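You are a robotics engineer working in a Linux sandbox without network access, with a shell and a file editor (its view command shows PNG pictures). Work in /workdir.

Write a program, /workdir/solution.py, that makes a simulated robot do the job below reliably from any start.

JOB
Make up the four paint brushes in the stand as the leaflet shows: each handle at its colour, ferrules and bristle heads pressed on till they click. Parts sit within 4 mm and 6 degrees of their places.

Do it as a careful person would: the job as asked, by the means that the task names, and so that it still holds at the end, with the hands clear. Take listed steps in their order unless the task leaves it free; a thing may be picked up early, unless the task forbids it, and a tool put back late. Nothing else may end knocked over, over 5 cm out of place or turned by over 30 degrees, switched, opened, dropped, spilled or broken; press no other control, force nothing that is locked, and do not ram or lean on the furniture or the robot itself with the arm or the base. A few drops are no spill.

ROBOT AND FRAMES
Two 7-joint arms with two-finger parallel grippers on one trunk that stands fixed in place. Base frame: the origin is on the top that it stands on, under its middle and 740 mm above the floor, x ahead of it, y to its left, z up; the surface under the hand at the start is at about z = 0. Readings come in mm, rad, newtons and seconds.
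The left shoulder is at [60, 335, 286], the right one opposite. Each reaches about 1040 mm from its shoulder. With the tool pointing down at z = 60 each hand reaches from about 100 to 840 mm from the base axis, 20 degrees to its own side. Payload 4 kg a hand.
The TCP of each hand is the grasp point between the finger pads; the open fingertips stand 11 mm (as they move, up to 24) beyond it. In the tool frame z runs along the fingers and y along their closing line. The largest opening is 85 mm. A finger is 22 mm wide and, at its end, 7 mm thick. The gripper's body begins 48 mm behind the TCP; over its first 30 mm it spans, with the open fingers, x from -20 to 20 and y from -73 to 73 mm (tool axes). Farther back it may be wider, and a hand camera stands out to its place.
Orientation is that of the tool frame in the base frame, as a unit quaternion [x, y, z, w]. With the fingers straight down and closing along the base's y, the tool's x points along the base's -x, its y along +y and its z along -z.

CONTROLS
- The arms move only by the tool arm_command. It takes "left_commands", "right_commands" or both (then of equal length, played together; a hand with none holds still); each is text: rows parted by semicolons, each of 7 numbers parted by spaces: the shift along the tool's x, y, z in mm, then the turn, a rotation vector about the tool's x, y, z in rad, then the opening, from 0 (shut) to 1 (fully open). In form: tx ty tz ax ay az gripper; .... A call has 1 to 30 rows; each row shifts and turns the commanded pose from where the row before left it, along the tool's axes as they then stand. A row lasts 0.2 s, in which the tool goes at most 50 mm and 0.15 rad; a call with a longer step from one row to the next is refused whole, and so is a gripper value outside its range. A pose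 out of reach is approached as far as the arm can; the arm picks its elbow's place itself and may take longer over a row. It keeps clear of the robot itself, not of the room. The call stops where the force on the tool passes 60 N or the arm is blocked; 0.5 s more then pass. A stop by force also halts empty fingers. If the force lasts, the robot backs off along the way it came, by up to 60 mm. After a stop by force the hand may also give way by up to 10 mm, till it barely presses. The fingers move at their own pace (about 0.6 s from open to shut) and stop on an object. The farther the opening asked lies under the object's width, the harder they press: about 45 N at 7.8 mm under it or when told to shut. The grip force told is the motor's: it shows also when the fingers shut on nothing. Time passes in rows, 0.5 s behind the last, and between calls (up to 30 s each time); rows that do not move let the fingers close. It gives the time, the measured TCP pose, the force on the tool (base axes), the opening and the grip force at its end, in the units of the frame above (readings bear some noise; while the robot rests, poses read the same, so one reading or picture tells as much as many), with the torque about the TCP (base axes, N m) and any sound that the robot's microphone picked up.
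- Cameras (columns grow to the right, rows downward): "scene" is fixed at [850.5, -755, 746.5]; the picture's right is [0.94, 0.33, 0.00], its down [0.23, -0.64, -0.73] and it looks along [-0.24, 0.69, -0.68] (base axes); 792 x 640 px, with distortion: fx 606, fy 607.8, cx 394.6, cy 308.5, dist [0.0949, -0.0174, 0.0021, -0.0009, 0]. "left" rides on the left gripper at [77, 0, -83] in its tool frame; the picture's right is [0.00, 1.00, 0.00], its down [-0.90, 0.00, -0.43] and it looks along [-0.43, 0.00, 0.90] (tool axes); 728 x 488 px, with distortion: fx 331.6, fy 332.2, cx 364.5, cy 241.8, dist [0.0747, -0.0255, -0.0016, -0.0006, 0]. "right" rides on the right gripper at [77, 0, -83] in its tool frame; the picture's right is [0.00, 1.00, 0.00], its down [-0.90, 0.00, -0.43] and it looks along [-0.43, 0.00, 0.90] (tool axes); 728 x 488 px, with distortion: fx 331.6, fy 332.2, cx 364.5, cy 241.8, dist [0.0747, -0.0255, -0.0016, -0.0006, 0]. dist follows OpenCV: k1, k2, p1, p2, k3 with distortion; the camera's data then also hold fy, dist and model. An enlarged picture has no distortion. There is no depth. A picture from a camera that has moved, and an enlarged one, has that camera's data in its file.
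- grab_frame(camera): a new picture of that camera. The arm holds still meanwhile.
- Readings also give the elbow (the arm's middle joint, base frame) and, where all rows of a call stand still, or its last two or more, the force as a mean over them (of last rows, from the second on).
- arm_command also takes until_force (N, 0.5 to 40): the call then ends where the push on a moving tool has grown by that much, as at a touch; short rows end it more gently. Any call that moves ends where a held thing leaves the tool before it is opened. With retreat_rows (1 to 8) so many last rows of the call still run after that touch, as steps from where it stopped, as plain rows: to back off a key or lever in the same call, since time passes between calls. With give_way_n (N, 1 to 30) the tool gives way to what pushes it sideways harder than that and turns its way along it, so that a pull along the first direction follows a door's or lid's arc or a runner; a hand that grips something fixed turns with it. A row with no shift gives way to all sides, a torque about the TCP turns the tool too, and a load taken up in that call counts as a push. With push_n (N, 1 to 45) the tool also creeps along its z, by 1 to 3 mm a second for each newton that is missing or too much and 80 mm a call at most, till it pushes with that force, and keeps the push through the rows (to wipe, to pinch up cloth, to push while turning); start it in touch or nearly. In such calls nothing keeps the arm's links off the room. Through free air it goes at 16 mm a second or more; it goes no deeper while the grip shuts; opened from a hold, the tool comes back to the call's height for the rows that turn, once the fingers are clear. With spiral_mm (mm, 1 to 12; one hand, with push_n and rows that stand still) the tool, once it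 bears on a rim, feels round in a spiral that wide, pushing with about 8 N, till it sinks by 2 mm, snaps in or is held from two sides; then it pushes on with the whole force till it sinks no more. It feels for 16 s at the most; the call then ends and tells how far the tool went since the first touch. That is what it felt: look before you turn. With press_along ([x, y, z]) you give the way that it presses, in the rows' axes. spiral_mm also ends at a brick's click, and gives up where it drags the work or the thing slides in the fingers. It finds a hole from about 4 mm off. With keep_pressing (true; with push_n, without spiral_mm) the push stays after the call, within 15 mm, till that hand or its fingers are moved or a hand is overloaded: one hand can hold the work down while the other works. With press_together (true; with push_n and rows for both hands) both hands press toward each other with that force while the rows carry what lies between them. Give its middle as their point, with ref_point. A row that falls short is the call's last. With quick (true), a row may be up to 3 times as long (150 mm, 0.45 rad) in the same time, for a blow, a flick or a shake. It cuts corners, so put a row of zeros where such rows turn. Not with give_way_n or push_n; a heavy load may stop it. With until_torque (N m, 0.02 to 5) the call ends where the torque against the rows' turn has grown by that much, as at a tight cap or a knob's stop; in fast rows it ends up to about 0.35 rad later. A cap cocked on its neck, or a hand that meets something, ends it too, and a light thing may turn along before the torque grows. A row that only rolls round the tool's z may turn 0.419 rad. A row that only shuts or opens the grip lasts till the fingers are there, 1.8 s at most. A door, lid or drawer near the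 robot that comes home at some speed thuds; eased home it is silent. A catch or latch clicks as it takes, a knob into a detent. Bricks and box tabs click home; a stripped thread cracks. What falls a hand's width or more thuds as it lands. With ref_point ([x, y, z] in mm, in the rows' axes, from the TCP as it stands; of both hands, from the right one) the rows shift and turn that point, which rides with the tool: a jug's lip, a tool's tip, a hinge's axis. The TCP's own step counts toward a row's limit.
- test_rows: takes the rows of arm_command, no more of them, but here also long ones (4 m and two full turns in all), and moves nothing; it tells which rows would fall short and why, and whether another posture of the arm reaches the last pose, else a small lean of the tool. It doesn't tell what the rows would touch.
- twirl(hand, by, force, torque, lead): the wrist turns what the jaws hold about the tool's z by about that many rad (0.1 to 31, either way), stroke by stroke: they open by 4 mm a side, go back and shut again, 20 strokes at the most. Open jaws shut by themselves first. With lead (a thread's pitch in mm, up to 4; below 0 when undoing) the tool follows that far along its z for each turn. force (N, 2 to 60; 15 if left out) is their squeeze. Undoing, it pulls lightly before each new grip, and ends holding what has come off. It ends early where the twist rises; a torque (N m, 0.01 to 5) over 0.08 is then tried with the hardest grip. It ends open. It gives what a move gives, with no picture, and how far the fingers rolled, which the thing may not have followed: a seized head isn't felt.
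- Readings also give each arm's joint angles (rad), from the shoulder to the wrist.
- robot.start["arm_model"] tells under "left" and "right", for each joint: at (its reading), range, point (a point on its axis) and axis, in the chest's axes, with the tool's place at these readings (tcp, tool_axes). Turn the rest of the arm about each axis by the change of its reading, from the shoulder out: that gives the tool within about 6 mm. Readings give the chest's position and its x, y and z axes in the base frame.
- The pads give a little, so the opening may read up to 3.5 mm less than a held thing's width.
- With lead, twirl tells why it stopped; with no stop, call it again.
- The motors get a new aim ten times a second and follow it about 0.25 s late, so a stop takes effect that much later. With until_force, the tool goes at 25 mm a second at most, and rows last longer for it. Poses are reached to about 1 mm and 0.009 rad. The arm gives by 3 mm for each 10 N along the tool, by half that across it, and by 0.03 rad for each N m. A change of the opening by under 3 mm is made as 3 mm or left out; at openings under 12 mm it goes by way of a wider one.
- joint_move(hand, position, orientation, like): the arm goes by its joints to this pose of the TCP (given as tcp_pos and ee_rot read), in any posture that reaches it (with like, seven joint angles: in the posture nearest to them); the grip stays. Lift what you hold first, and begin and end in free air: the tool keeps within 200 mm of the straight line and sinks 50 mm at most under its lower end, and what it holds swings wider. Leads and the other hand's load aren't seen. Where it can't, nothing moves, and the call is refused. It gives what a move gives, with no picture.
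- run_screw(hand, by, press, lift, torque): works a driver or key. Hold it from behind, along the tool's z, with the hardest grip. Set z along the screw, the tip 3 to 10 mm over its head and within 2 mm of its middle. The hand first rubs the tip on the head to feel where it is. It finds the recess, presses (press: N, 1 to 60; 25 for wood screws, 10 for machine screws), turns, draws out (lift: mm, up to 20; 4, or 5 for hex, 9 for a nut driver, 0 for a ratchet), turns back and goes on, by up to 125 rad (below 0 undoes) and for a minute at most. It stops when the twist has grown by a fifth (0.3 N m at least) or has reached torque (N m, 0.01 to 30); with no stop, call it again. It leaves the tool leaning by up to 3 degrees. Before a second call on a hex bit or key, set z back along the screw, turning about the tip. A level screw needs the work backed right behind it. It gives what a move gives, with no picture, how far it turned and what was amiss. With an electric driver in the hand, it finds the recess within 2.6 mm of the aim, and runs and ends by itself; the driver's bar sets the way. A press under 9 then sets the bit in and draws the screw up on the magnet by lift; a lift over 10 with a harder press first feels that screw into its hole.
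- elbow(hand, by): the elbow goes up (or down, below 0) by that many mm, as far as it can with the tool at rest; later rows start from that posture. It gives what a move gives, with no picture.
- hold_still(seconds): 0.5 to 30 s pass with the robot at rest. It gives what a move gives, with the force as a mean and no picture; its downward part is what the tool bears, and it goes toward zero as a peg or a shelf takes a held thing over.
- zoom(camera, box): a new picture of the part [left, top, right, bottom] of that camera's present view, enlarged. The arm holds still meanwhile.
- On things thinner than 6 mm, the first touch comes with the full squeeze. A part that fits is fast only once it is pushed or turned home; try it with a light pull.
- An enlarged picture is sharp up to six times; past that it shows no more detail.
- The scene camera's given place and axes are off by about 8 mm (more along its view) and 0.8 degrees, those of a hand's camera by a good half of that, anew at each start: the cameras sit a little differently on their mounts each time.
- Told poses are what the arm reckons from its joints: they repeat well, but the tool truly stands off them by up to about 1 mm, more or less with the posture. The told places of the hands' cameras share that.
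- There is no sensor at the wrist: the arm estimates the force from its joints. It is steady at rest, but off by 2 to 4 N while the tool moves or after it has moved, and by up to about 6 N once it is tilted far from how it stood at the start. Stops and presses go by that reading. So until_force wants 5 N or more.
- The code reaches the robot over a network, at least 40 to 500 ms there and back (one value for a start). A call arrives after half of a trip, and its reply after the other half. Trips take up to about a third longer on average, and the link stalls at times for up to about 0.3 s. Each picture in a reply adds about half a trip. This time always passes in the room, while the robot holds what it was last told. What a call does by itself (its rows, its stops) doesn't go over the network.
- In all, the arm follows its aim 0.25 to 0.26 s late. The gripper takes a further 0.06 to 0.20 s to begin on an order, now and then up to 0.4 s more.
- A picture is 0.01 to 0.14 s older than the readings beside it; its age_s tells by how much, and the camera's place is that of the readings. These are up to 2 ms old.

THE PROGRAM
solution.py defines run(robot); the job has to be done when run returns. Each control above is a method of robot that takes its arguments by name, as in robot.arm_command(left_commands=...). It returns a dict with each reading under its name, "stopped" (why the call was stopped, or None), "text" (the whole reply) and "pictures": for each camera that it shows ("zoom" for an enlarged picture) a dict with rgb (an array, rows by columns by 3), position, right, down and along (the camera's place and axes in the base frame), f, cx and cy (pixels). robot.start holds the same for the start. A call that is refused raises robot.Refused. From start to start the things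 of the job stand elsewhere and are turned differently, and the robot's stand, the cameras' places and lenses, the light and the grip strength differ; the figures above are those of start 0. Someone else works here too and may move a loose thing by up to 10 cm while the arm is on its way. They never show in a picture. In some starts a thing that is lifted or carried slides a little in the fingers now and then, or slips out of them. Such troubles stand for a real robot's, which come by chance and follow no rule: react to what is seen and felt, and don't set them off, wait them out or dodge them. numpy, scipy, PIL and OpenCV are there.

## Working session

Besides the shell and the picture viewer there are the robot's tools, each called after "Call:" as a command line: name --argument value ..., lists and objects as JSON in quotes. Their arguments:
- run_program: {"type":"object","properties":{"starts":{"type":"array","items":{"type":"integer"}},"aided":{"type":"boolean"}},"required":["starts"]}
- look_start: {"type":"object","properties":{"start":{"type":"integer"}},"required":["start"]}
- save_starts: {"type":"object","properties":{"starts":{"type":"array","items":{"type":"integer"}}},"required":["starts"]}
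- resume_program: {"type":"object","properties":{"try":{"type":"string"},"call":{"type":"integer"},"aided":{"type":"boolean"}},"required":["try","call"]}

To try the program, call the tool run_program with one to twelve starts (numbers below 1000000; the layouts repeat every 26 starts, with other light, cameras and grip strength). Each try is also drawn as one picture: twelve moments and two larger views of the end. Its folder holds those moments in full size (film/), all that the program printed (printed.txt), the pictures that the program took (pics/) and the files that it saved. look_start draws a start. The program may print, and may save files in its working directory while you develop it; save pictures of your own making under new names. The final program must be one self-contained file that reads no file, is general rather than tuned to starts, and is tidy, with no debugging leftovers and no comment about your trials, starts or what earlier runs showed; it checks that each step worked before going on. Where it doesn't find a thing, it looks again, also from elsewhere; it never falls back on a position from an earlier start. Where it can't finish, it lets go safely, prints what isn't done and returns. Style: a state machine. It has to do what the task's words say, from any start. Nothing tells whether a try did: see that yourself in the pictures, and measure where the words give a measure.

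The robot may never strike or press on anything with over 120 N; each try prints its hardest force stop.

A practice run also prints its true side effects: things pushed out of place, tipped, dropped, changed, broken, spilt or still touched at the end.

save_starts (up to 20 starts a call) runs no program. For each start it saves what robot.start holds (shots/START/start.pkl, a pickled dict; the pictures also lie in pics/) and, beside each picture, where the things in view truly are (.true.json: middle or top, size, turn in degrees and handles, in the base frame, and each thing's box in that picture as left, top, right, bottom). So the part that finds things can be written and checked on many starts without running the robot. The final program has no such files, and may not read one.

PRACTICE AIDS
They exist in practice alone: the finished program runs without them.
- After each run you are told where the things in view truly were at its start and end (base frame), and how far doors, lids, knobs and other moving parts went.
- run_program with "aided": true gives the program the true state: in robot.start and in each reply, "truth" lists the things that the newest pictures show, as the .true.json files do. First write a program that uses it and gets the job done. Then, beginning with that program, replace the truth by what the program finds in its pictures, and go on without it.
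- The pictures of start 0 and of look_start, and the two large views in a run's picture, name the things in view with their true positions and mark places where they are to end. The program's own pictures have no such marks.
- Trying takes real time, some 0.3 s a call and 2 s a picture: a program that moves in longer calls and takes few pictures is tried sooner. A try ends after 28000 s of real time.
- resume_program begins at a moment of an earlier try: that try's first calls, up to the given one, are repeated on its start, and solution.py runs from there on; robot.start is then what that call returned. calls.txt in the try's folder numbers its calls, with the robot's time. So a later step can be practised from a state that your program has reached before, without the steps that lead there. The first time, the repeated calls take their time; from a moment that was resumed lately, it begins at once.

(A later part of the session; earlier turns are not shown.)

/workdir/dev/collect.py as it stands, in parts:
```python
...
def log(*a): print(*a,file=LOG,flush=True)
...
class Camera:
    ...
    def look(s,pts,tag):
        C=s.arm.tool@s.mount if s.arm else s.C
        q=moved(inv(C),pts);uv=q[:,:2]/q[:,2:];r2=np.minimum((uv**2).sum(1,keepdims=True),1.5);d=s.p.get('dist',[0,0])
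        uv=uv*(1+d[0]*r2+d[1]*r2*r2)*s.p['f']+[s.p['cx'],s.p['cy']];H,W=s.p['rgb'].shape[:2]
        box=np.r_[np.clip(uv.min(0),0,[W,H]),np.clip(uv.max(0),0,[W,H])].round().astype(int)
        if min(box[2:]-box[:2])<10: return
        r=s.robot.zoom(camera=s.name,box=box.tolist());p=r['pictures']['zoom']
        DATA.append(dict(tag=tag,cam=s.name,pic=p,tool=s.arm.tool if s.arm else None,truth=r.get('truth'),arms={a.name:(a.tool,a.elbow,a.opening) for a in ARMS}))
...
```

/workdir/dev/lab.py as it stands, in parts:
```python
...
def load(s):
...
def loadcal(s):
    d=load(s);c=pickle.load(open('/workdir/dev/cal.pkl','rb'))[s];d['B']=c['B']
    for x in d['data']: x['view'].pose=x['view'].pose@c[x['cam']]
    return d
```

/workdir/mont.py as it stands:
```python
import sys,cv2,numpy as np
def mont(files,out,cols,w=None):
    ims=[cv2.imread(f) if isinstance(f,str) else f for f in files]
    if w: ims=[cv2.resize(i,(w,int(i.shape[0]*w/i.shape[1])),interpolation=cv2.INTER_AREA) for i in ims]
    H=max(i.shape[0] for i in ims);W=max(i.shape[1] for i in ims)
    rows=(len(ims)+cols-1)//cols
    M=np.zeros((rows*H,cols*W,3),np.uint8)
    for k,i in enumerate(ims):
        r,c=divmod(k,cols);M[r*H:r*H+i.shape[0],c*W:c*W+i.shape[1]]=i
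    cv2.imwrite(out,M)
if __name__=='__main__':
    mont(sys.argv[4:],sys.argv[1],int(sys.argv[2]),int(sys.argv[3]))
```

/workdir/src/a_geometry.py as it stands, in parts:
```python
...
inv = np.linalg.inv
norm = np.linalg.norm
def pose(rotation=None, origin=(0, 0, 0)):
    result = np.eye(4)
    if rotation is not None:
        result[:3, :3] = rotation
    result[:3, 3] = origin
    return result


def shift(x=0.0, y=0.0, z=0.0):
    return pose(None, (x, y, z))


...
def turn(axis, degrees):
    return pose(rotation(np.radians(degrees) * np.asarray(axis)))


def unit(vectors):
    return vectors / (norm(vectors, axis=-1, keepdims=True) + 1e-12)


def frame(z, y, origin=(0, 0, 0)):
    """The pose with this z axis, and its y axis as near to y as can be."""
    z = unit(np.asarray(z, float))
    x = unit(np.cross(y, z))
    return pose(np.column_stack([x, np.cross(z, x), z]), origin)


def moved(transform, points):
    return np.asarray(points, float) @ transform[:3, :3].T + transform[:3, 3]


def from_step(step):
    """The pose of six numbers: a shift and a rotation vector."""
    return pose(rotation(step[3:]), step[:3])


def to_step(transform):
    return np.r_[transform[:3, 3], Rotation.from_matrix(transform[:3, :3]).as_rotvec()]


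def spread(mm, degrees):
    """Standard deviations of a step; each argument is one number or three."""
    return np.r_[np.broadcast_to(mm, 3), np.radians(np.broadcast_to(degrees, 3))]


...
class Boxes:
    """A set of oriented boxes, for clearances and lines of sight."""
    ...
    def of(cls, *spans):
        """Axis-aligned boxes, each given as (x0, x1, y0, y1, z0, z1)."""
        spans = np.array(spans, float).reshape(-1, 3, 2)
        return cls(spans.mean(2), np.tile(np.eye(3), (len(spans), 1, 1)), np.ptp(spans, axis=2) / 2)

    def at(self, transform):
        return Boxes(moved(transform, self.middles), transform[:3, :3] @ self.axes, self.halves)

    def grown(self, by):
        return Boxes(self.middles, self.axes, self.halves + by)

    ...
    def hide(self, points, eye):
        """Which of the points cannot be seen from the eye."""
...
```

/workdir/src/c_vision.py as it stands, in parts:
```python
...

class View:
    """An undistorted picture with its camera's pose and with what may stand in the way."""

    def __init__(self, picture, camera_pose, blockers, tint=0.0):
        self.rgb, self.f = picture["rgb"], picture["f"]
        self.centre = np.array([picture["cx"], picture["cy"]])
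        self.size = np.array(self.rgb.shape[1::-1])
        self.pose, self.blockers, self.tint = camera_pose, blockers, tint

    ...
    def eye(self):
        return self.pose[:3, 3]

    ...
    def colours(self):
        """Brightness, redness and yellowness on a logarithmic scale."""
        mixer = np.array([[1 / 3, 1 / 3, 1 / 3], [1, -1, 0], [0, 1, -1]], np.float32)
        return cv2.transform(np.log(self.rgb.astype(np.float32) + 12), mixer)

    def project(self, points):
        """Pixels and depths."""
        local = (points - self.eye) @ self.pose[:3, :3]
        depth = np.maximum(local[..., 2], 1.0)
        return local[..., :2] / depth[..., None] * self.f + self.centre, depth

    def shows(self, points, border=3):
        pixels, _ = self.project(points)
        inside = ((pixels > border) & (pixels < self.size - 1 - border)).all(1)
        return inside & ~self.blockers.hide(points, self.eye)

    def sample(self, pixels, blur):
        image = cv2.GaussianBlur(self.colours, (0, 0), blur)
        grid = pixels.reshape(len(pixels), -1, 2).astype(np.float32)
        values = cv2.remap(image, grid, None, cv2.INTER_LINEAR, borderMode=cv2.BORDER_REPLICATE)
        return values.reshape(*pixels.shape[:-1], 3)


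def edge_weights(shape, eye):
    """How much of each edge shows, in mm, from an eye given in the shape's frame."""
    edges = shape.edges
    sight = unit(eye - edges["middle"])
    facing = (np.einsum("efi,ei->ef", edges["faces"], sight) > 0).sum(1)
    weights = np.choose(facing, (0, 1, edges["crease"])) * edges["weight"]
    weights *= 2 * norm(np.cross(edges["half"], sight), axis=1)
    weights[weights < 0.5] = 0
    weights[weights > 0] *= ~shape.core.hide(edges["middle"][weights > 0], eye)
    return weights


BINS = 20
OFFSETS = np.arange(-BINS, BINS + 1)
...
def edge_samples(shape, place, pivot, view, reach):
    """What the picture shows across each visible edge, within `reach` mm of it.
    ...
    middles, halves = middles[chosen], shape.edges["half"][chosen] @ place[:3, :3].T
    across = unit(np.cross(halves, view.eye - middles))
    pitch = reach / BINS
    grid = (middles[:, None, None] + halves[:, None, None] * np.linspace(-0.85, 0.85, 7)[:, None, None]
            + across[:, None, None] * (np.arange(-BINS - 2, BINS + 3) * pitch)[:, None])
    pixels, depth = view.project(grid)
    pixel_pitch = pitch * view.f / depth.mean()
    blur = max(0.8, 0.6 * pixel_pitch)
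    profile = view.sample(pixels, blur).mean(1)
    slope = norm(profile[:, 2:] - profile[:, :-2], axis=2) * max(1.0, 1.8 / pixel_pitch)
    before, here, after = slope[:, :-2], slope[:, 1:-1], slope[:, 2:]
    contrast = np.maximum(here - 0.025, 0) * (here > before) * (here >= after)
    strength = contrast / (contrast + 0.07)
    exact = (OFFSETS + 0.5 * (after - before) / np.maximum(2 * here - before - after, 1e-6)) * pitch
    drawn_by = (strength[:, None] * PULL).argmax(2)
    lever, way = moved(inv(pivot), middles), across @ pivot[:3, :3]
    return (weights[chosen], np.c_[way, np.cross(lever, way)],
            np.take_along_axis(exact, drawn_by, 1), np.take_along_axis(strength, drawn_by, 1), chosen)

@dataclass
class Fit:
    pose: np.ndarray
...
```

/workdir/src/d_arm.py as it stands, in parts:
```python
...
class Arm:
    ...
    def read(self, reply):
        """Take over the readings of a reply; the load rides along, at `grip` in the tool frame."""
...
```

```bash
cd /workdir && cat > src/b_shapes.py <<'EOF'

# ---------------------------------------------------------------- the things

EDGE = np.dtype([("middle", float, 3), ("half", float, 3), ("faces", float, (2, 3)),
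                 ("crease", float), ("weight", float), ("gain", float, 3)])
PATCH = np.dtype([("place", float, 3), ("normal", float, 3), ("looks", int, 2)])

# Brightness, redness and yellowness against the board's: the usual values and their spreads.
LOOKS = {
    "blue": ((-0.35, -0.48, -0.55), (0.6, 0.16, 0.18)),
    "orange": ((-0.15, 0.28, 0.16), (0.45, 0.07, 0.09)),
    "yellow": ((-0.2, 0.08, 0.66), (0.6, 0.08, 0.22)),
    "red": ((-0.65, 0.92, -0.1), (0.6, 0.25, 0.2)),
    "tin": ((0.1, -0.12, -0.27), (0.8, 0.06, 0.07)),
    "plug": ((-0.8, -0.07, -0.24), (0.45, 0.06, 0.07)),
    "plug side": ((-1.3, 0.05, 0.0), (0.35, 0.12, 0.2)),
    "bristle": ((0.0, 0.0, 0.03), (0.35, 0.05, 0.08)),
    "bristle side": ((-0.7, 0.11, 0.17), (0.28, 0.06, 0.08)),
    "wood": ((-0.5, 0.14, 0.0), (0.5, 0.07, 0.1)),
    "plate": ((-0.55, -0.17, -0.24), (0.5, 0.06, 0.07)),
    "hole": ((-1.7, 0.0, -0.1), (0.4, 0.3, 0.3)),
}
LOOK_NAMES = list(LOOKS)

BOARD_TOP, STAND_TOP = 9.0, 70.0
SOCKETS = {"blue": -125.0, "orange": -25.0, "yellow": 60.0, "red": 128.0}
GROOVES = np.array([22.4, 27.4])


def edge(a, b, faces, crease=1.0, weight=1.0, piece=7.0, gain=(1, 1, 1)):
    """An edge between two faces, in short pieces; crease tells how well it shows inside the outline."""
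    count = max(1, round(norm(b - a) / piece))
    half = (b - a) / count / 2
    return np.array([(a + (2 * k + 1) * half, half, faces, crease, weight, gain) for k in range(count)], EDGE)


def loop(corners, face, **options):
    """The border of a figure on a face."""
    return np.concatenate([edge(a, b, (face, face), **options) for a, b in zip(corners, np.roll(corners, -1, 0))])


def section(z, width, thickness, radius=0.0):
    """The corners of a rectangle round the z axis, rounded if it has a radius."""
    corners = []
    for quarter, (x, y) in enumerate(((1, 1), (-1, 1), (-1, -1), (1, -1))):
        for angle in np.radians(90 * quarter + np.array((0, 30, 60, 90) if radius else (0,))):
            corners.append((x * (width / 2 - radius) + radius * np.cos(angle),
                            y * (thickness / 2 - radius) + radius * np.sin(angle), z))
    return np.array(corners)


def loft(*sections, marked=None, **options):
    """The edges of the body through these sections; its colour changes at the height `marked`."""
    rings = np.array([section(*numbers) for numbers in sections])
    onward = np.roll(rings, -1, 1)
    sides = unit(np.cross(onward[1:] - rings[:-1], rings[1:] - onward[:-1]))
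    cap = np.broadcast_to(Z, sides[:1].shape)
    layers = np.concatenate([-cap, sides, cap])
    lines = [(rings[k, j], onward[k, j], layers[k:k + 2, j]) for k, j in np.ndindex(rings.shape[:2])]
    lines += [(rings[k, j], rings[k + 1, j], sides[k, [j - 1, j]]) for k, j in np.ndindex(sides.shape[:2])]
    creases = [1.0 if a[2] == b[2] == marked else 0.6 * (faces[0] @ faces[1] < 0.6) for a, b, faces in lines]
    return np.concatenate([edge(*line, crease, **options) for line, crease in zip(lines, creases)])


def patches(places, normal, look, side_look=""):
    """Spots of a face, with their look where it faces up and where it stands; None is any look."""
    looks = [-1 if name is None else LOOK_NAMES.index(name or look) for name in (look, side_look)]
    return np.array([(place, normal, looks) for place in places], PATCH)


def on_faces(xs, y, zs, *looks):
    return np.concatenate([patches(itertools.product(xs, [side * y], zs), side * Y, *looks) for side in (-1, 1)])


@dataclass(eq=False)
class Rest:
    """A way in which a thing rests on the board, and a spot of a telling look that then shows."""
    pose: np.ndarray
    spot: tuple
    look: str
    yaws: np.ndarray


@dataclass(eq=False)
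class Shape:
    """core hides the shape's own edges; body is what must not be run into."""
    edges: np.ndarray
    patches: np.ndarray
    core: Boxes
    body: Boxes
    rests: list

    @cached_property
    def height(self):
        return self.body.corners()[:, 2].max()


def lying(thickness):
    return shift(z=BOARD_TOP + thickness / 2) @ turn(X, 90)


def on_edge(width):
    return shift(z=BOARD_TOP + width / 2) @ turn(Y, -90)


STANDING = shift(z=BOARD_TOP)
FULL_TURN, HALF_TURN = np.arange(0, 360, 6), np.arange(0, 180, 6)


def stand_shape():
    """The stand on its board; x runs to the front, y from the blue socket to the red one."""
    edges = [loft((14.8, 47, 329), (STAND_TOP, 48, 329.5), piece=20, weight=0.5),
             loft((10, 100, 350), (14.5, 100, 350), piece=20, weight=0.5),
             loop(section(BOARD_TOP, 330, 860) + 50 * X, Z, piece=30, weight=0.3)]
    spots = [patches(itertools.product([-17], range(-150, 151, 60), [STAND_TOP]), Z, "wood"),
             patches(itertools.product([42], range(-150, 151, 60), [14.5]), Z, "plate")]
    for colour, y in SOCKETS.items():
        edges += [loop(section(STAND_TOP, 17, 28) + y * Y, Z), loop(section(70.8, 9.2, 28.2) + (16.5, y, 0), Z)]
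        spots += [patches([(16.5, y + along, 70.8) for along in (-7, 0, 7)], Z, colour),
                  patches([(0, y, STAND_TOP)], Z, "hole")]
    body = Boxes.of((-24, 24, -165, 165, 9, STAND_TOP), (-50, 50, -175, 175, 9, 14.5))
    rest = Rest(np.eye(4), (16.5, SOCKETS["yellow"], 70.8), "yellow", np.arange(0, 360, 1.5))
    return Shape(np.concatenate(edges), np.concatenate(spots), Boxes.of((-23, 23, -163, 163, 16, 68)), body, [rest])


def handle_shape(colour, width):
    """In each part's frame x is its width, y its thickness, and z runs up from its lower end."""
    grip = loft((0, 10, 7, 2.5), (3, 15.8, 10.5, 4), (10, 23.5, 14, 5), (22, 26.2, 15, 5.5), (50, 26.6, 15.5, 5.5),
                (75, 22.3, 14.5, 5), (95, 19, 13.5, 5), (110, 18.7, 13.5, 5), (121, 22.5, 13.5, 5),
                (136, width - 1, 16.8, 5), (148, width, 16.8, 5), marked=148, piece=9, gain=(0.1, 0.4, 0.4))
    tenon = loft((148, width - 4.2, 12.6), (160, width - 4.2, 12.6), (163, width - 7.5, 9.3))
    spots = np.r_[on_faces([0], 7, range(28, 125, 16), colour),
                  on_faces(np.linspace(-0.4, 0.4, 5) * width, 8.4, [142], colour)]
    body = Boxes.of((-13.3, 13.3, -7.7, 7.7, 0, 125), (-width / 2, width / 2, -8.4, 8.4, 125, 163))
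    core = Boxes.of((3 - width / 2, width / 2 - 3, -6.5, 6.5, 137, 147), (4 - width / 2, width / 2 - 4, -5, 5, 147, 160))
    rests = [Rest(lying(17), (0, 7, 80), colour, FULL_TURN)]
    return Shape(np.r_[grip, tenon[tenon["middle"][:, 2] > 148]], spots, core, body, rests)


def ferrule_shape(width):
    width -= 0.2
    edges = np.r_[loft((0, width, 16.9), (34, width, 16.9)),
                  loop(section(34, width - 3, 13.9), Z, weight=0.4), loop(section(0, width - 3, 13.9), -Z, weight=0.4)]
    xs = np.linspace(-0.4, 0.4, 5) * width
    spots = np.r_[on_faces(xs, 8.45, (4, 17, 31), "tin", None),
                  patches(itertools.product(xs, (-7.7, 7.7), [34]), Z, "tin", None),
                  patches(itertools.product(xs, (-7.7, 7.7), [0]), -Z, "tin", None),
                  patches(itertools.product([width / 2], (-4, 4), (5, 17, 29)), X, "tin", None),
                  patches(itertools.product([-width / 2], (-4, 4), (5, 17, 29)), -X, "tin", None)]
    rests = [Rest(lying(17), (0, 8.45, 17), "tin", HALF_TURN), Rest(STANDING, (0, 7.7, 34), "tin", HALF_TURN),
             Rest(on_edge(width), (width / 2, 0, 17), "tin", HALF_TURN)]
    return Shape(edges, spots, Boxes.of(), Boxes.of((-width / 2, width / 2, -8.45, 8.45, 0, 34)), rests)


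@lru_cache(maxsize=None)
def head_shape(width):
    edges = loft((0, width - 3.1, 8.2), (4.9, width, 12.5), (18, width, 12.5), (47, width, 12.4), (66, width, 6.9),
                 marked=18)
    xs = np.linspace(-0.38, 0.38, 4) * width
    spots = np.r_[on_faces(xs, 6.2, (11, 15), "plug", "plug side"), on_faces(xs, 6.2, (24, 42), "bristle", "bristle side"),
                  patches([(x, 4.9, 56) for x in xs], Y + 0.3 * Z, "bristle", "bristle side"),
                  patches([(x, -4.9, 56) for x in xs], 0.3 * Z - Y, "bristle", "bristle side"),
                  patches([(width / 2, 0, z) for z in (8, 14)], X, "plug", "plug side"),
                  patches([(width / 2, 0, z) for z in (26, 46)], X, "bristle", "bristle side")]
    rests = [Rest(lying(12.5), (0, 6.2, 11), "plug", FULL_TURN), Rest(STANDING, (0, 4.9, 56), "bristle side", FULL_TURN),
             Rest(on_edge(width), (width / 2, 0, 11), "plug", FULL_TURN)]
    body = Boxes.of((-width / 2, width / 2, -6.25, 6.25, 0, 50), (-width / 2, width / 2, -4.5, 4.5, 50, 68))
    return Shape(edges, spots, Boxes.of(), body, rests)


STAND = stand_shape()
BOARD = Boxes.of((-115, 215, -430, 430, -20, BOARD_TOP))
RACK = Boxes.of((134, 142.3, 12, 373, 0, 19), (157.7, 166, 12, 373, 0, 19),
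                (134, 166, 12, 20, 0, 19), (134, 166, 365, 373, 0, 19))
TABLE = Boxes.of((-700, 255, -800, 800, -60, 0))
LEAFLET = Boxes.of((-120, 0, -335, 365, 0, 305)).at(shift(x=-125) @ turn(Y, -24.5))


@dataclass(frozen=True)
class Kind:
    """How a kind of part is held and seated; all lengths run along its axis.

    seat: its lower end above its carrier's. depth: how far it overlaps its carrier.
    top_hold: the fingertips' height for seating it. side_holds: where it may be taken by its sides.
    """
    thickness: float
    seat: float
    depth: float
    top_hold: float
    side_holds: tuple


HANDLE = Kind(16.8, 20.0, 50.0, 135.0, (48, 36, 24))
FERRULE = Kind(16.9, 148.0, 15.0, 13.0, (14, 20, 8, 26))
HEAD = Kind(12.5, 15.0, 19.0, 25.0, (22, 13, 32, 42, 52))


@dataclass(eq=False)
class Part:
    name: str
    kind: Kind
    colour: str
    width: float
    shape: Shape
    carrier: "Part" = None
    offset: float = 0.0
    pose: np.ndarray = None
    seated: bool = False
    failures: int = 0

    @property
    def middle(self):
        return moved(self.pose, self.shape.height / 2 * Z)

    def boxes(self):
        return self.shape.body.at(self.pose)


def make_parts():
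    """All parts, in the leaflet's order."""
    handles, ferrules, heads = [], [], []
    for colour, size, width in (("blue", "double", 80), ("orange", "wide", 66), ("yellow", "medium", 54),
                                ("red", "narrow", 29)):
        handles.append(Part(f"{colour} handle", HANDLE, colour, 26.6, handle_shape(colour, width)))
        ferrules.append(Part(f"{size} ferrule", FERRULE, colour, width, ferrule_shape(width), handles[-1]))
        slots = ((("first twin", 36.5, -19.6), ("second twin", 36.5, 19.6)) if size == "double"
                 else ((size, width - 4.5, 0.0),))
        heads += [Part(f"{name} head", HEAD, colour, across, head_shape(across), ferrules[-1], offset)
                  for name, across, offset in slots]
    return handles + ferrules + heads

EOF
python - <<'EOF'
s=open('/workdir/src/c_vision.py').read()
s=s.replace('''        """Brightness, redness and yellowness on a logarithmic scale."""
        mixer = np.array([[1 / 3, 1 / 3, 1 / 3], [1, -1, 0], [0, 1, -1]], np.float32)
        return cv2.transform(np.log(self.rgb.astype(np.float32) + 12), mixer)
''','''        """Brightness, redness and yellowness against the board's, on a logarithmic scale."""
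        mixer = np.array([[1 / 3, 1 / 3, 1 / 3], [1, -1, 0], [0, 1, -1]], np.float32)
        return cv2.transform(np.log(self.rgb.astype(np.float32) + 12), mixer) - np.float32(self.tint)

    @cached_property
    def sketch(self):
        """Byte maps for the coarse search: one for each look, then edges by their direction."""
        smooth = cv2.GaussianBlur(self.colours, (0, 0), 0.7)
        maps = [(255 * likeness(smooth, k)).astype(np.uint8) for k in range(len(LOOKS))]
        dx, dy = cv2.Sobel(smooth, -1, 1, 0) / 3, cv2.Sobel(smooth, -1, 0, 1) / 3
        doubled = np.einsum("ijk,ijk->ij", dx - dy, dx + dy) + 2j * np.einsum("ijk,ijk->ij", dx, dy)
        contrast = np.maximum(np.sqrt(np.abs(doubled)) - 0.04, 0)
        strength, direction = contrast / (contrast + 0.1), np.angle(-doubled)
        tolerance = max(1.0, 1.7 * self.f * abs(self.pose[2, 2]) / self.eye[2])
        disc = cv2.getStructuringElement(cv2.MORPH_ELLIPSE, (2 * round(tolerance) + 1,) * 2)
        for k in range(DIRECTIONS):
            along = strength * np.maximum(np.cos(direction - np.float32(2 * np.pi * k / DIRECTIONS)), 0) ** 2
            maps.append((255 * cv2.GaussianBlur(cv2.dilate(along, disc), (0, 0), tolerance / 2)).astype(np.uint8))
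        return np.array(maps)

    def on_level(self, pixels, height):
        """The points at this height that the pixels show."""
        rays = np.c_[(pixels - self.centre) / self.f, np.ones(len(pixels))] @ self.pose[:3, :3].T
        return self.eye + rays * (height - self.eye[2]) / np.minimum(rays[:, 2:], -1e-3)
''')
s=s.replace('''class View:''','''DIRECTIONS = 8
LOOK_TABLE = np.array(list(LOOKS.values()), np.float32)


def likeness(colours, looks):
    off = (colours - LOOK_TABLE[looks, 0]) / LOOK_TABLE[looks, 1]
    return 1 / (1 + (np.einsum("...k,...k->...", off, off) / 3.5) ** 2)


class View:''')
s=s.replace(s[s.index('def edge_weights'):s.index('BINS = 20')],'''def shown_lengths(edges, eye):
    """How much of each edge shows, in mm, from an eye given in the edges' frame."""
    sight = unit(eye[..., None, :] - edges["middle"])
    facing = (np.einsum("efi,...ei->...ef", edges["faces"], sight) > 0).sum(-1)
    lengths = 2 * norm(np.cross(edges["half"], sight), axis=-1)
    return np.choose(facing, (0, 1, edges["crease"])) * edges["weight"] * lengths * (lengths > 1)


def edge_weights(shape, eye):
    weights = shown_lengths(shape.edges, eye)
    weights[weights > 0] *= ~shape.core.hide(shape.edges["middle"][weights > 0], eye)
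    return weights


''')
s=s.replace("profile = view.sample(pixels, blur).mean(1)\n",'profile = view.sample(pixels, blur).mean(1) * shape.edges["gain"][chosen, None]\n')
s=s.replace('''        image = cv2.GaussianBlur(self.colours, (0, 0), blur)
        grid = pixels.reshape(len(pixels), -1, 2).astype(np.float32)
''','''        grid = np.clip(pixels.reshape(len(pixels), -1, 2), 0, self.size - 1)
        left, top = np.maximum(grid.min((0, 1)) - 3 * blur, 0).astype(int)
        right, bottom = (grid.max((0, 1)) + 3 * blur + 2).astype(int)
        image = cv2.GaussianBlur(self.colours[top:bottom, left:right], (0, 0), blur)
        grid = (grid - (left, top)).astype(np.float32)
''')
s=s[:s.index('@dataclass\nclass Fit')]+'''def colour_match(shape, place, views):
    """How well the shape's visible faces have their looks, from 0 to 1."""
    points, normals = moved(place, shape.patches["place"]), shape.patches["normal"] @ place[:3, :3].T
    upward, sideways = shape.patches["looks"].T
    looks = np.where(normals[:, 2] > 0.6, upward, sideways)
    matches = [[0.6]]
    for view in views:
        shown = (looks >= 0) & ((unit(view.eye - points) * normals).sum(1) > 0.2) & view.shows(points)
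        if shown.any():
            matches.append(likeness(view.sample(view.project(points[shown])[0], 0.8), looks[shown]))
    return np.concatenate(matches).mean()


@dataclass
class Fit:
    """A fitted pose. seen and matched are lengths of edge; firmness is the matched share
    of the edges that hold the pose in its least supported direction."""
    shape: Shape
    pose: np.ndarray
    seen: float = 0.0
    matched: float = 0.0
    firmness: float = 0.0
    colour: float = 0.0
    information: np.ndarray = None

    @property
    def share(self):
        return self.matched / max(self.seen, 40.0)

    @property
    def merit(self):
        return (self.share + self.firmness + self.colour) / 3


def fit(shape, guess, views, slack, reach, pivot_z=None):
    """The pose within about `reach` of the guess at which the shape's edges lie best on the views'.

    slack holds the standard deviations of the guess, about the point pivot_z on its axis.
    """
    random = np.random.default_rng(0)
    to_pivot = shift(z=shape.height / 2 if pivot_z is None else pivot_z)
    pivot = origin = guess @ to_pivot
    prior = np.diag(slack ** -2.0)
    edge_per_reading = 4.0
    for reach, starts in ((reach, 250), (min(reach, 4.0), 80), (2.0, 1)):
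        samples = [found for view in views
                   if (found := edge_samples(shape, pivot @ inv(to_pivot), pivot, view, reach))]
        if not samples:
            return Fit(shape, guess)
        weights, moves, targets, strengths, chosen = map(np.concatenate, zip(*samples))
        weights, rows = weights / edge_per_reading, np.arange(len(weights))
        products = (moves[:, :, None] * moves[:, None]).reshape(-1, 36)
        offered = (weights @ products).reshape(6, 6)
        so_far = to_step(inv(origin) @ pivot)
        steps = random.normal(size=(starts, 6)) @ np.linalg.cholesky(
            inv(offered / weights.sum() / (0.3 * reach) ** 2 + prior)).T
        steps *= (np.linspace(0, 1, starts) ** 0.3 / np.maximum(1, np.abs(steps @ moves.T).max(1) / reach))[:, None]
        for width in np.geomspace(0.25 * reach, max(0.35, 0.07 * reach), 8):
            offsets = steps @ moves.T
            bins = np.clip(np.rint(offsets * BINS / reach), -BINS, BINS).astype(int) + BINS
            misses = targets[rows, bins] - offsets
            holds = weights * strengths[rows, bins] * np.exp(-0.5 * (misses / width) ** 2)
            scores = holds.sum(1) - 0.5 * (((steps + so_far) / slack) ** 2).sum(1)
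            information = (holds @ products).reshape(-1, 6, 6) / width ** 2 + prior
            pull = (holds * misses) @ moves / width ** 2 - (steps + so_far) @ prior
            steps += np.linalg.solve(information, pull[..., None])[..., 0]
        best = scores.argmax()
        pivot = pivot @ from_step(steps[best])
    place = pivot @ inv(to_pivot)
    shares = np.linalg.eigvals(np.linalg.solve((offered / width ** 2 + prior)[:3, :3], information[best, :3, :3]))
    return Fit(shape, place, weights.sum() * edge_per_reading, holds[best].sum() * edge_per_reading,
               shares.real.min(), colour_match(shape, place, views), information[best])


def coarse_poses(shape, rest, view, allowed, count):
    """The likeliest (score, pose) pairs of a shape that rests in this way."""
    spot = moved(rest.pose, rest.spot)
    pixels = np.argwhere(view.sketch[LOOK_NAMES.index(rest.look)] > 110)[:, ::-1]
    seeds = view.on_level(pixels, spot[2])
    _, chosen = np.unique(seeds[:, :2] // 3 @ (1, 1e4), return_index=True)
    chosen = chosen[allowed(seeds[chosen])]
    chosen = chosen[view.shows(seeds[chosen])]
    pixels, seeds = pixels[chosen], seeds[chosen]
    turned = np.array([turn(Z, yaw) @ shift(*-spot) @ rest.pose for yaw in rest.yaws])
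    upward = shape.patches["normal"] @ rest.pose[2, :3] > 0.6
    looks = np.where(upward, *shape.patches["looks"].T)
    tiles = seeds[:, :2] // 60 @ (1, 1e4)
    scores = np.zeros((len(seeds), len(turned)))
    for tile in np.unique(tiles):
        inside = tiles == tile
        middle = seeds[inside].mean(0)
        places = shift(*middle) @ turned
        eyes = (inv(places) @ np.r_[view.eye, 1])[:, :3]
        lengths = shown_lengths(shape.edges, eyes).cumsum(1)
        picks = (lengths[:, None] < (np.linspace(0.01, 0.99, 40) * lengths[:, -1:])[..., None]).sum(2)
        edges = shape.edges[picks]
        spots = np.broadcast_to(shape.patches["place"], (len(places), len(looks), 3))
        ends = np.concatenate([edges["middle"], spots, edges["middle"] + edges["half"]], 1)
        ends = view.project(ends @ places[:, :3, :3].transpose(0, 2, 1) + places[:, None, :3, 3])[0]
        directions = np.rint(np.angle((ends[:, -40:] - ends[:, :40]) @ (1, 1j)) / np.pi * DIRECTIONS).astype(int)
        layers = np.c_[len(LOOKS) + directions % DIRECTIONS, np.tile(np.maximum(looks, 0), (len(places), 1))]
        shown = ((unit(eyes[:, None] - spots) * shape.patches["normal"]).sum(2) > 0.2) & (looks >= 0)
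        weights = np.c_[np.full(picks.shape, 0.65 / 40), 0.35 * shown / np.maximum(shown.sum(1, keepdims=True), 1)]
        offsets = np.rint(ends[:, :-40] - view.project(middle)[0]).astype(int)
        row = (1, view.size[0])
        cells = (pixels[inside] @ row)[:, None, None] + (offsets @ row + layers * view.size.prod())
        scores[inside] = np.einsum("syp,yp->sy", view.sketch.take(cells, mode="clip"), np.float32(weights / 255))
    found = []
    while len(found) < count and scores.max(initial=0) > 0.45:
        seed, yaw = np.unravel_index(scores.argmax(), scores.shape)
        found.append((scores[seed, yaw], shift(*seeds[seed]) @ turned[yaw]))
        scores[norm(seeds - seeds[seed], axis=1) < 15] = 0
    return found

'''
open('/workdir/src/c_vision.py','w').write(s)
EOF
cat >> dev/lab.py <<'EOF'
def loadfull(s):
    d=loadcal(s);B=d['B'];tint={}
    for x in d['data']:
        v=x['view']
        if x['tag'] in('cal','stand'):
            p=moved(B,[(u,w,9) for u in(-75,65,90) for w in range(-200,201,20)]);p=p[v.shows(p)]
            tint.setdefault(x['cam'],[]).append(np.median(v.sample(v.project(p)[0],2),0))
    for x in d['data']:
        v=x['view'];x['view']=View(x['pic'],v.pose,v.blockers+(STAND.body+RACK).at(B).grown(-1),np.median(tint[x['cam']],0))
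    return d
EOF
cat > dev/t6.py <<'EOF'
exec(open('/workdir/dev/lab.py').read())
parts=make_parts();PF=pickle.load(open('dev/partfits.pkl','rb'))
for s in map(int,sys.argv[1:]):
    d=loadfull(s);B=d['B'];V=[x['view'] for x in d['data'] if x['tag']=='over']
    def allowed(p):
        q=moved(inv(B),p);return (abs(q[:,0]-70)<200)&(abs(q[:,1])<520)
    t0=time.time();[v.sketch for v in V[3:]];print('sketch',time.time()-t0);tc=tf=0
    for p in parts:
        if 'second' in p.name: continue
        out=[]
        for k,r in enumerate(p.shape.rests):
            for v in V[3:]:
                t0=time.time();cs=coarse_poses(p.shape,r,v,allowed,4);tc+=time.time()-t0
                for sc,T in cs:
                    t0=time.time();f=fit(p.shape,T,V,spread(4,8),8);tf+=time.time()-t0
                    c=moved(f.pose,Z*p.shape.height/2);t=min(d['truth'],key=lambda t:norm(c-t['centre']));e=norm(c-t['centre'])
                    ok=all(w in t['name'] for w in p.name.split()[-2:]) and e<4
                    out.append((f.merit,'%s%d %.2f|%.2f %.2f %.2f e%.0f'%('*' if ok else ' ',k,sc,f.share,f.firmness,f.colour,e)))
        print(s,'%-16s'%p.name,len(out),*[o[1] for o in sorted(out)[::-1][:4]],sep='  ')
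    print(tc,tf)
EOF
python dev/t6.py 6 25
```

```text
sketch 0.15735769271850586
6  blue handle       3  *0 0.80|0.58 0.51 0.98 e1   0 0.58|0.35 0.28 0.85 e15   0 0.47|0.27 0.21 0.59 e12
6  orange handle     3  *0 0.72|0.52 0.48 0.96 e2   0 0.48|0.30 0.09 0.81 e5   0 0.47|0.26 0.20 0.72 e18
6  yellow handle     4  *0 0.77|0.60 0.56 0.96 e1  *0 0.51|0.52 0.33 0.96 e1   0 0.51|0.30 0.25 0.81 e15   0 0.45|0.22 0.18 0.49 e54
6  red handle        4  *0 0.80|0.66 0.62 0.94 e1   0 0.65|0.38 0.25 0.83 e11   0 0.67|0.30 0.22 0.82 e17   0 0.60|0.36 0.14 0.76 e30
6  double ferrule    24  *0 0.82|0.74 0.70 0.95 e1   0 0.65|0.72 0.28 0.80 e127   1 0.64|0.44 0.39 0.94 e10   0 0.70|0.57 0.38 0.78 e8
6  wide ferrule      24  *0 0.86|0.71 0.66 0.95 e1   0 0.80|0.66 0.49 0.95 e7   0 0.74|0.65 0.43 0.95 e7   0 0.62|0.67 0.19 0.80 e121
6  medium ferrule    24   0 0.80|0.65 0.47 0.95 e13   0 0.75|0.64 0.43 0.95 e13   0 0.77|0.58 0.43 0.94 e7   0 0.75|0.60 0.37 0.95 e5
6  narrow ferrule    24  *0 0.85|0.74 0.69 0.97 e1   0 0.76|0.62 0.48 0.95 e26   0 0.72|0.55 0.41 0.95 e16   2 0.68|0.49 0.43 0.94 e22
6  first twin head   23  *1 0.79|0.76 0.69 0.93 e1  *0 0.84|0.74 0.65 0.85 e2   1 0.69|0.68 0.43 0.90 e13   1 0.70|0.65 0.35 0.94 e12
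6  wide head         24  *1 0.77|0.73 0.52 0.91 e2   0 0.48|0.80 0.24 0.80 e123   1 0.68|0.63 0.33 0.85 e6   0 0.60|0.57 0.50 0.59 e12
6  medium head       24  *1 0.75|0.75 0.58 0.94 e1   1 0.76|0.68 0.52 0.91 e17   1 0.66|0.66 0.34 0.91 e6   0 0.47|0.80 0.28 0.82 e120
6  narrow head       24  *1 0.75|0.70 0.63 0.92 e1   1 0.69|0.67 0.46 0.93 e12   1 0.74|0.58 0.36 0.93 e6   0 0.73|0.55 0.48 0.81 e5
4.3906543254852295 7.18485951423645
sketch 0.15370965003967285
25  blue handle       3  *0 0.79|0.55 0.44 0.98 e1   0 0.51|0.33 0.27 0.85 e15   0 0.45|0.23 0.13 0.59 e21
25  orange handle     3  *0 0.71|0.45 0.39 0.95 e1   0 0.51|0.26 0.21 0.75 e12   0 0.45|0.24 0.14 0.63 e11
25  yellow handle     4  *0 0.79|0.63 0.56 0.94 e0   0 0.60|0.37 0.25 0.82 e11   0 0.53|0.33 0.10 0.64 e10   0 0.46|0.25 0.14 0.45 e60
25  red handle        4  *0 0.83|0.73 0.68 0.93 e1  *0 0.72|0.63 0.36 0.93 e3   0 0.68|0.34 0.17 0.83 e27   0 0.61|0.36 0.16 0.76 e34
25  double ferrule    24   0 0.71|0.60 0.44 0.84 e6  *0 0.69|0.63 0.30 0.92 e3   0 0.66|0.52 0.41 0.73 e58   1 0.57|0.38 0.24 0.78 e12
25  wide ferrule      24  *0 0.88|0.69 0.47 0.98 e4   0 0.71|0.60 0.35 0.92 e6   0 0.67|0.52 0.43 0.72 e58   0 0.62|0.46 0.39 0.67 e14
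25  medium ferrule    24   0 0.81|0.61 0.44 0.98 e9  *1 0.71|0.72 0.60 0.70 e3   0 0.66|0.52 0.44 0.73 e59   0 0.65|0.57 0.09 0.91 e12
25  narrow ferrule    24  *0 0.88|0.64 0.51 0.96 e2   2 0.72|0.54 0.42 0.95 e4   1 0.71|0.64 0.55 0.71 e10   0 0.78|0.52 0.34 0.97 e21
25  first twin head   24  *0 0.87|0.78 0.75 0.93 e1  *0 0.81|0.75 0.67 0.93 e1  *0 0.60|0.75 0.66 0.93 e1   1 0.77|0.58 0.55 0.95 e6
25  wide head         23   1 0.82|0.68 0.41 0.91 e5   0 0.73|0.61 0.55 0.62 e13   1 0.70|0.52 0.44 0.79 e9   1 0.73|0.51 0.31 0.86 e5
25  medium head       24  *1 0.81|0.59 0.55 0.96 e1   0 0.74|0.62 0.57 0.83 e7   0 0.63|0.62 0.52 0.76 e5   1 0.79|0.59 0.36 0.92 e3
25  narrow head       24   1 0.74|0.63 0.43 0.91 e17  *1 0.82|0.61 0.52 0.84 e1   0 0.58|0.59 0.44 0.93 e6   0 0.71|0.58 0.42 0.93 e5
4.880988597869873 8.118611574172974
```

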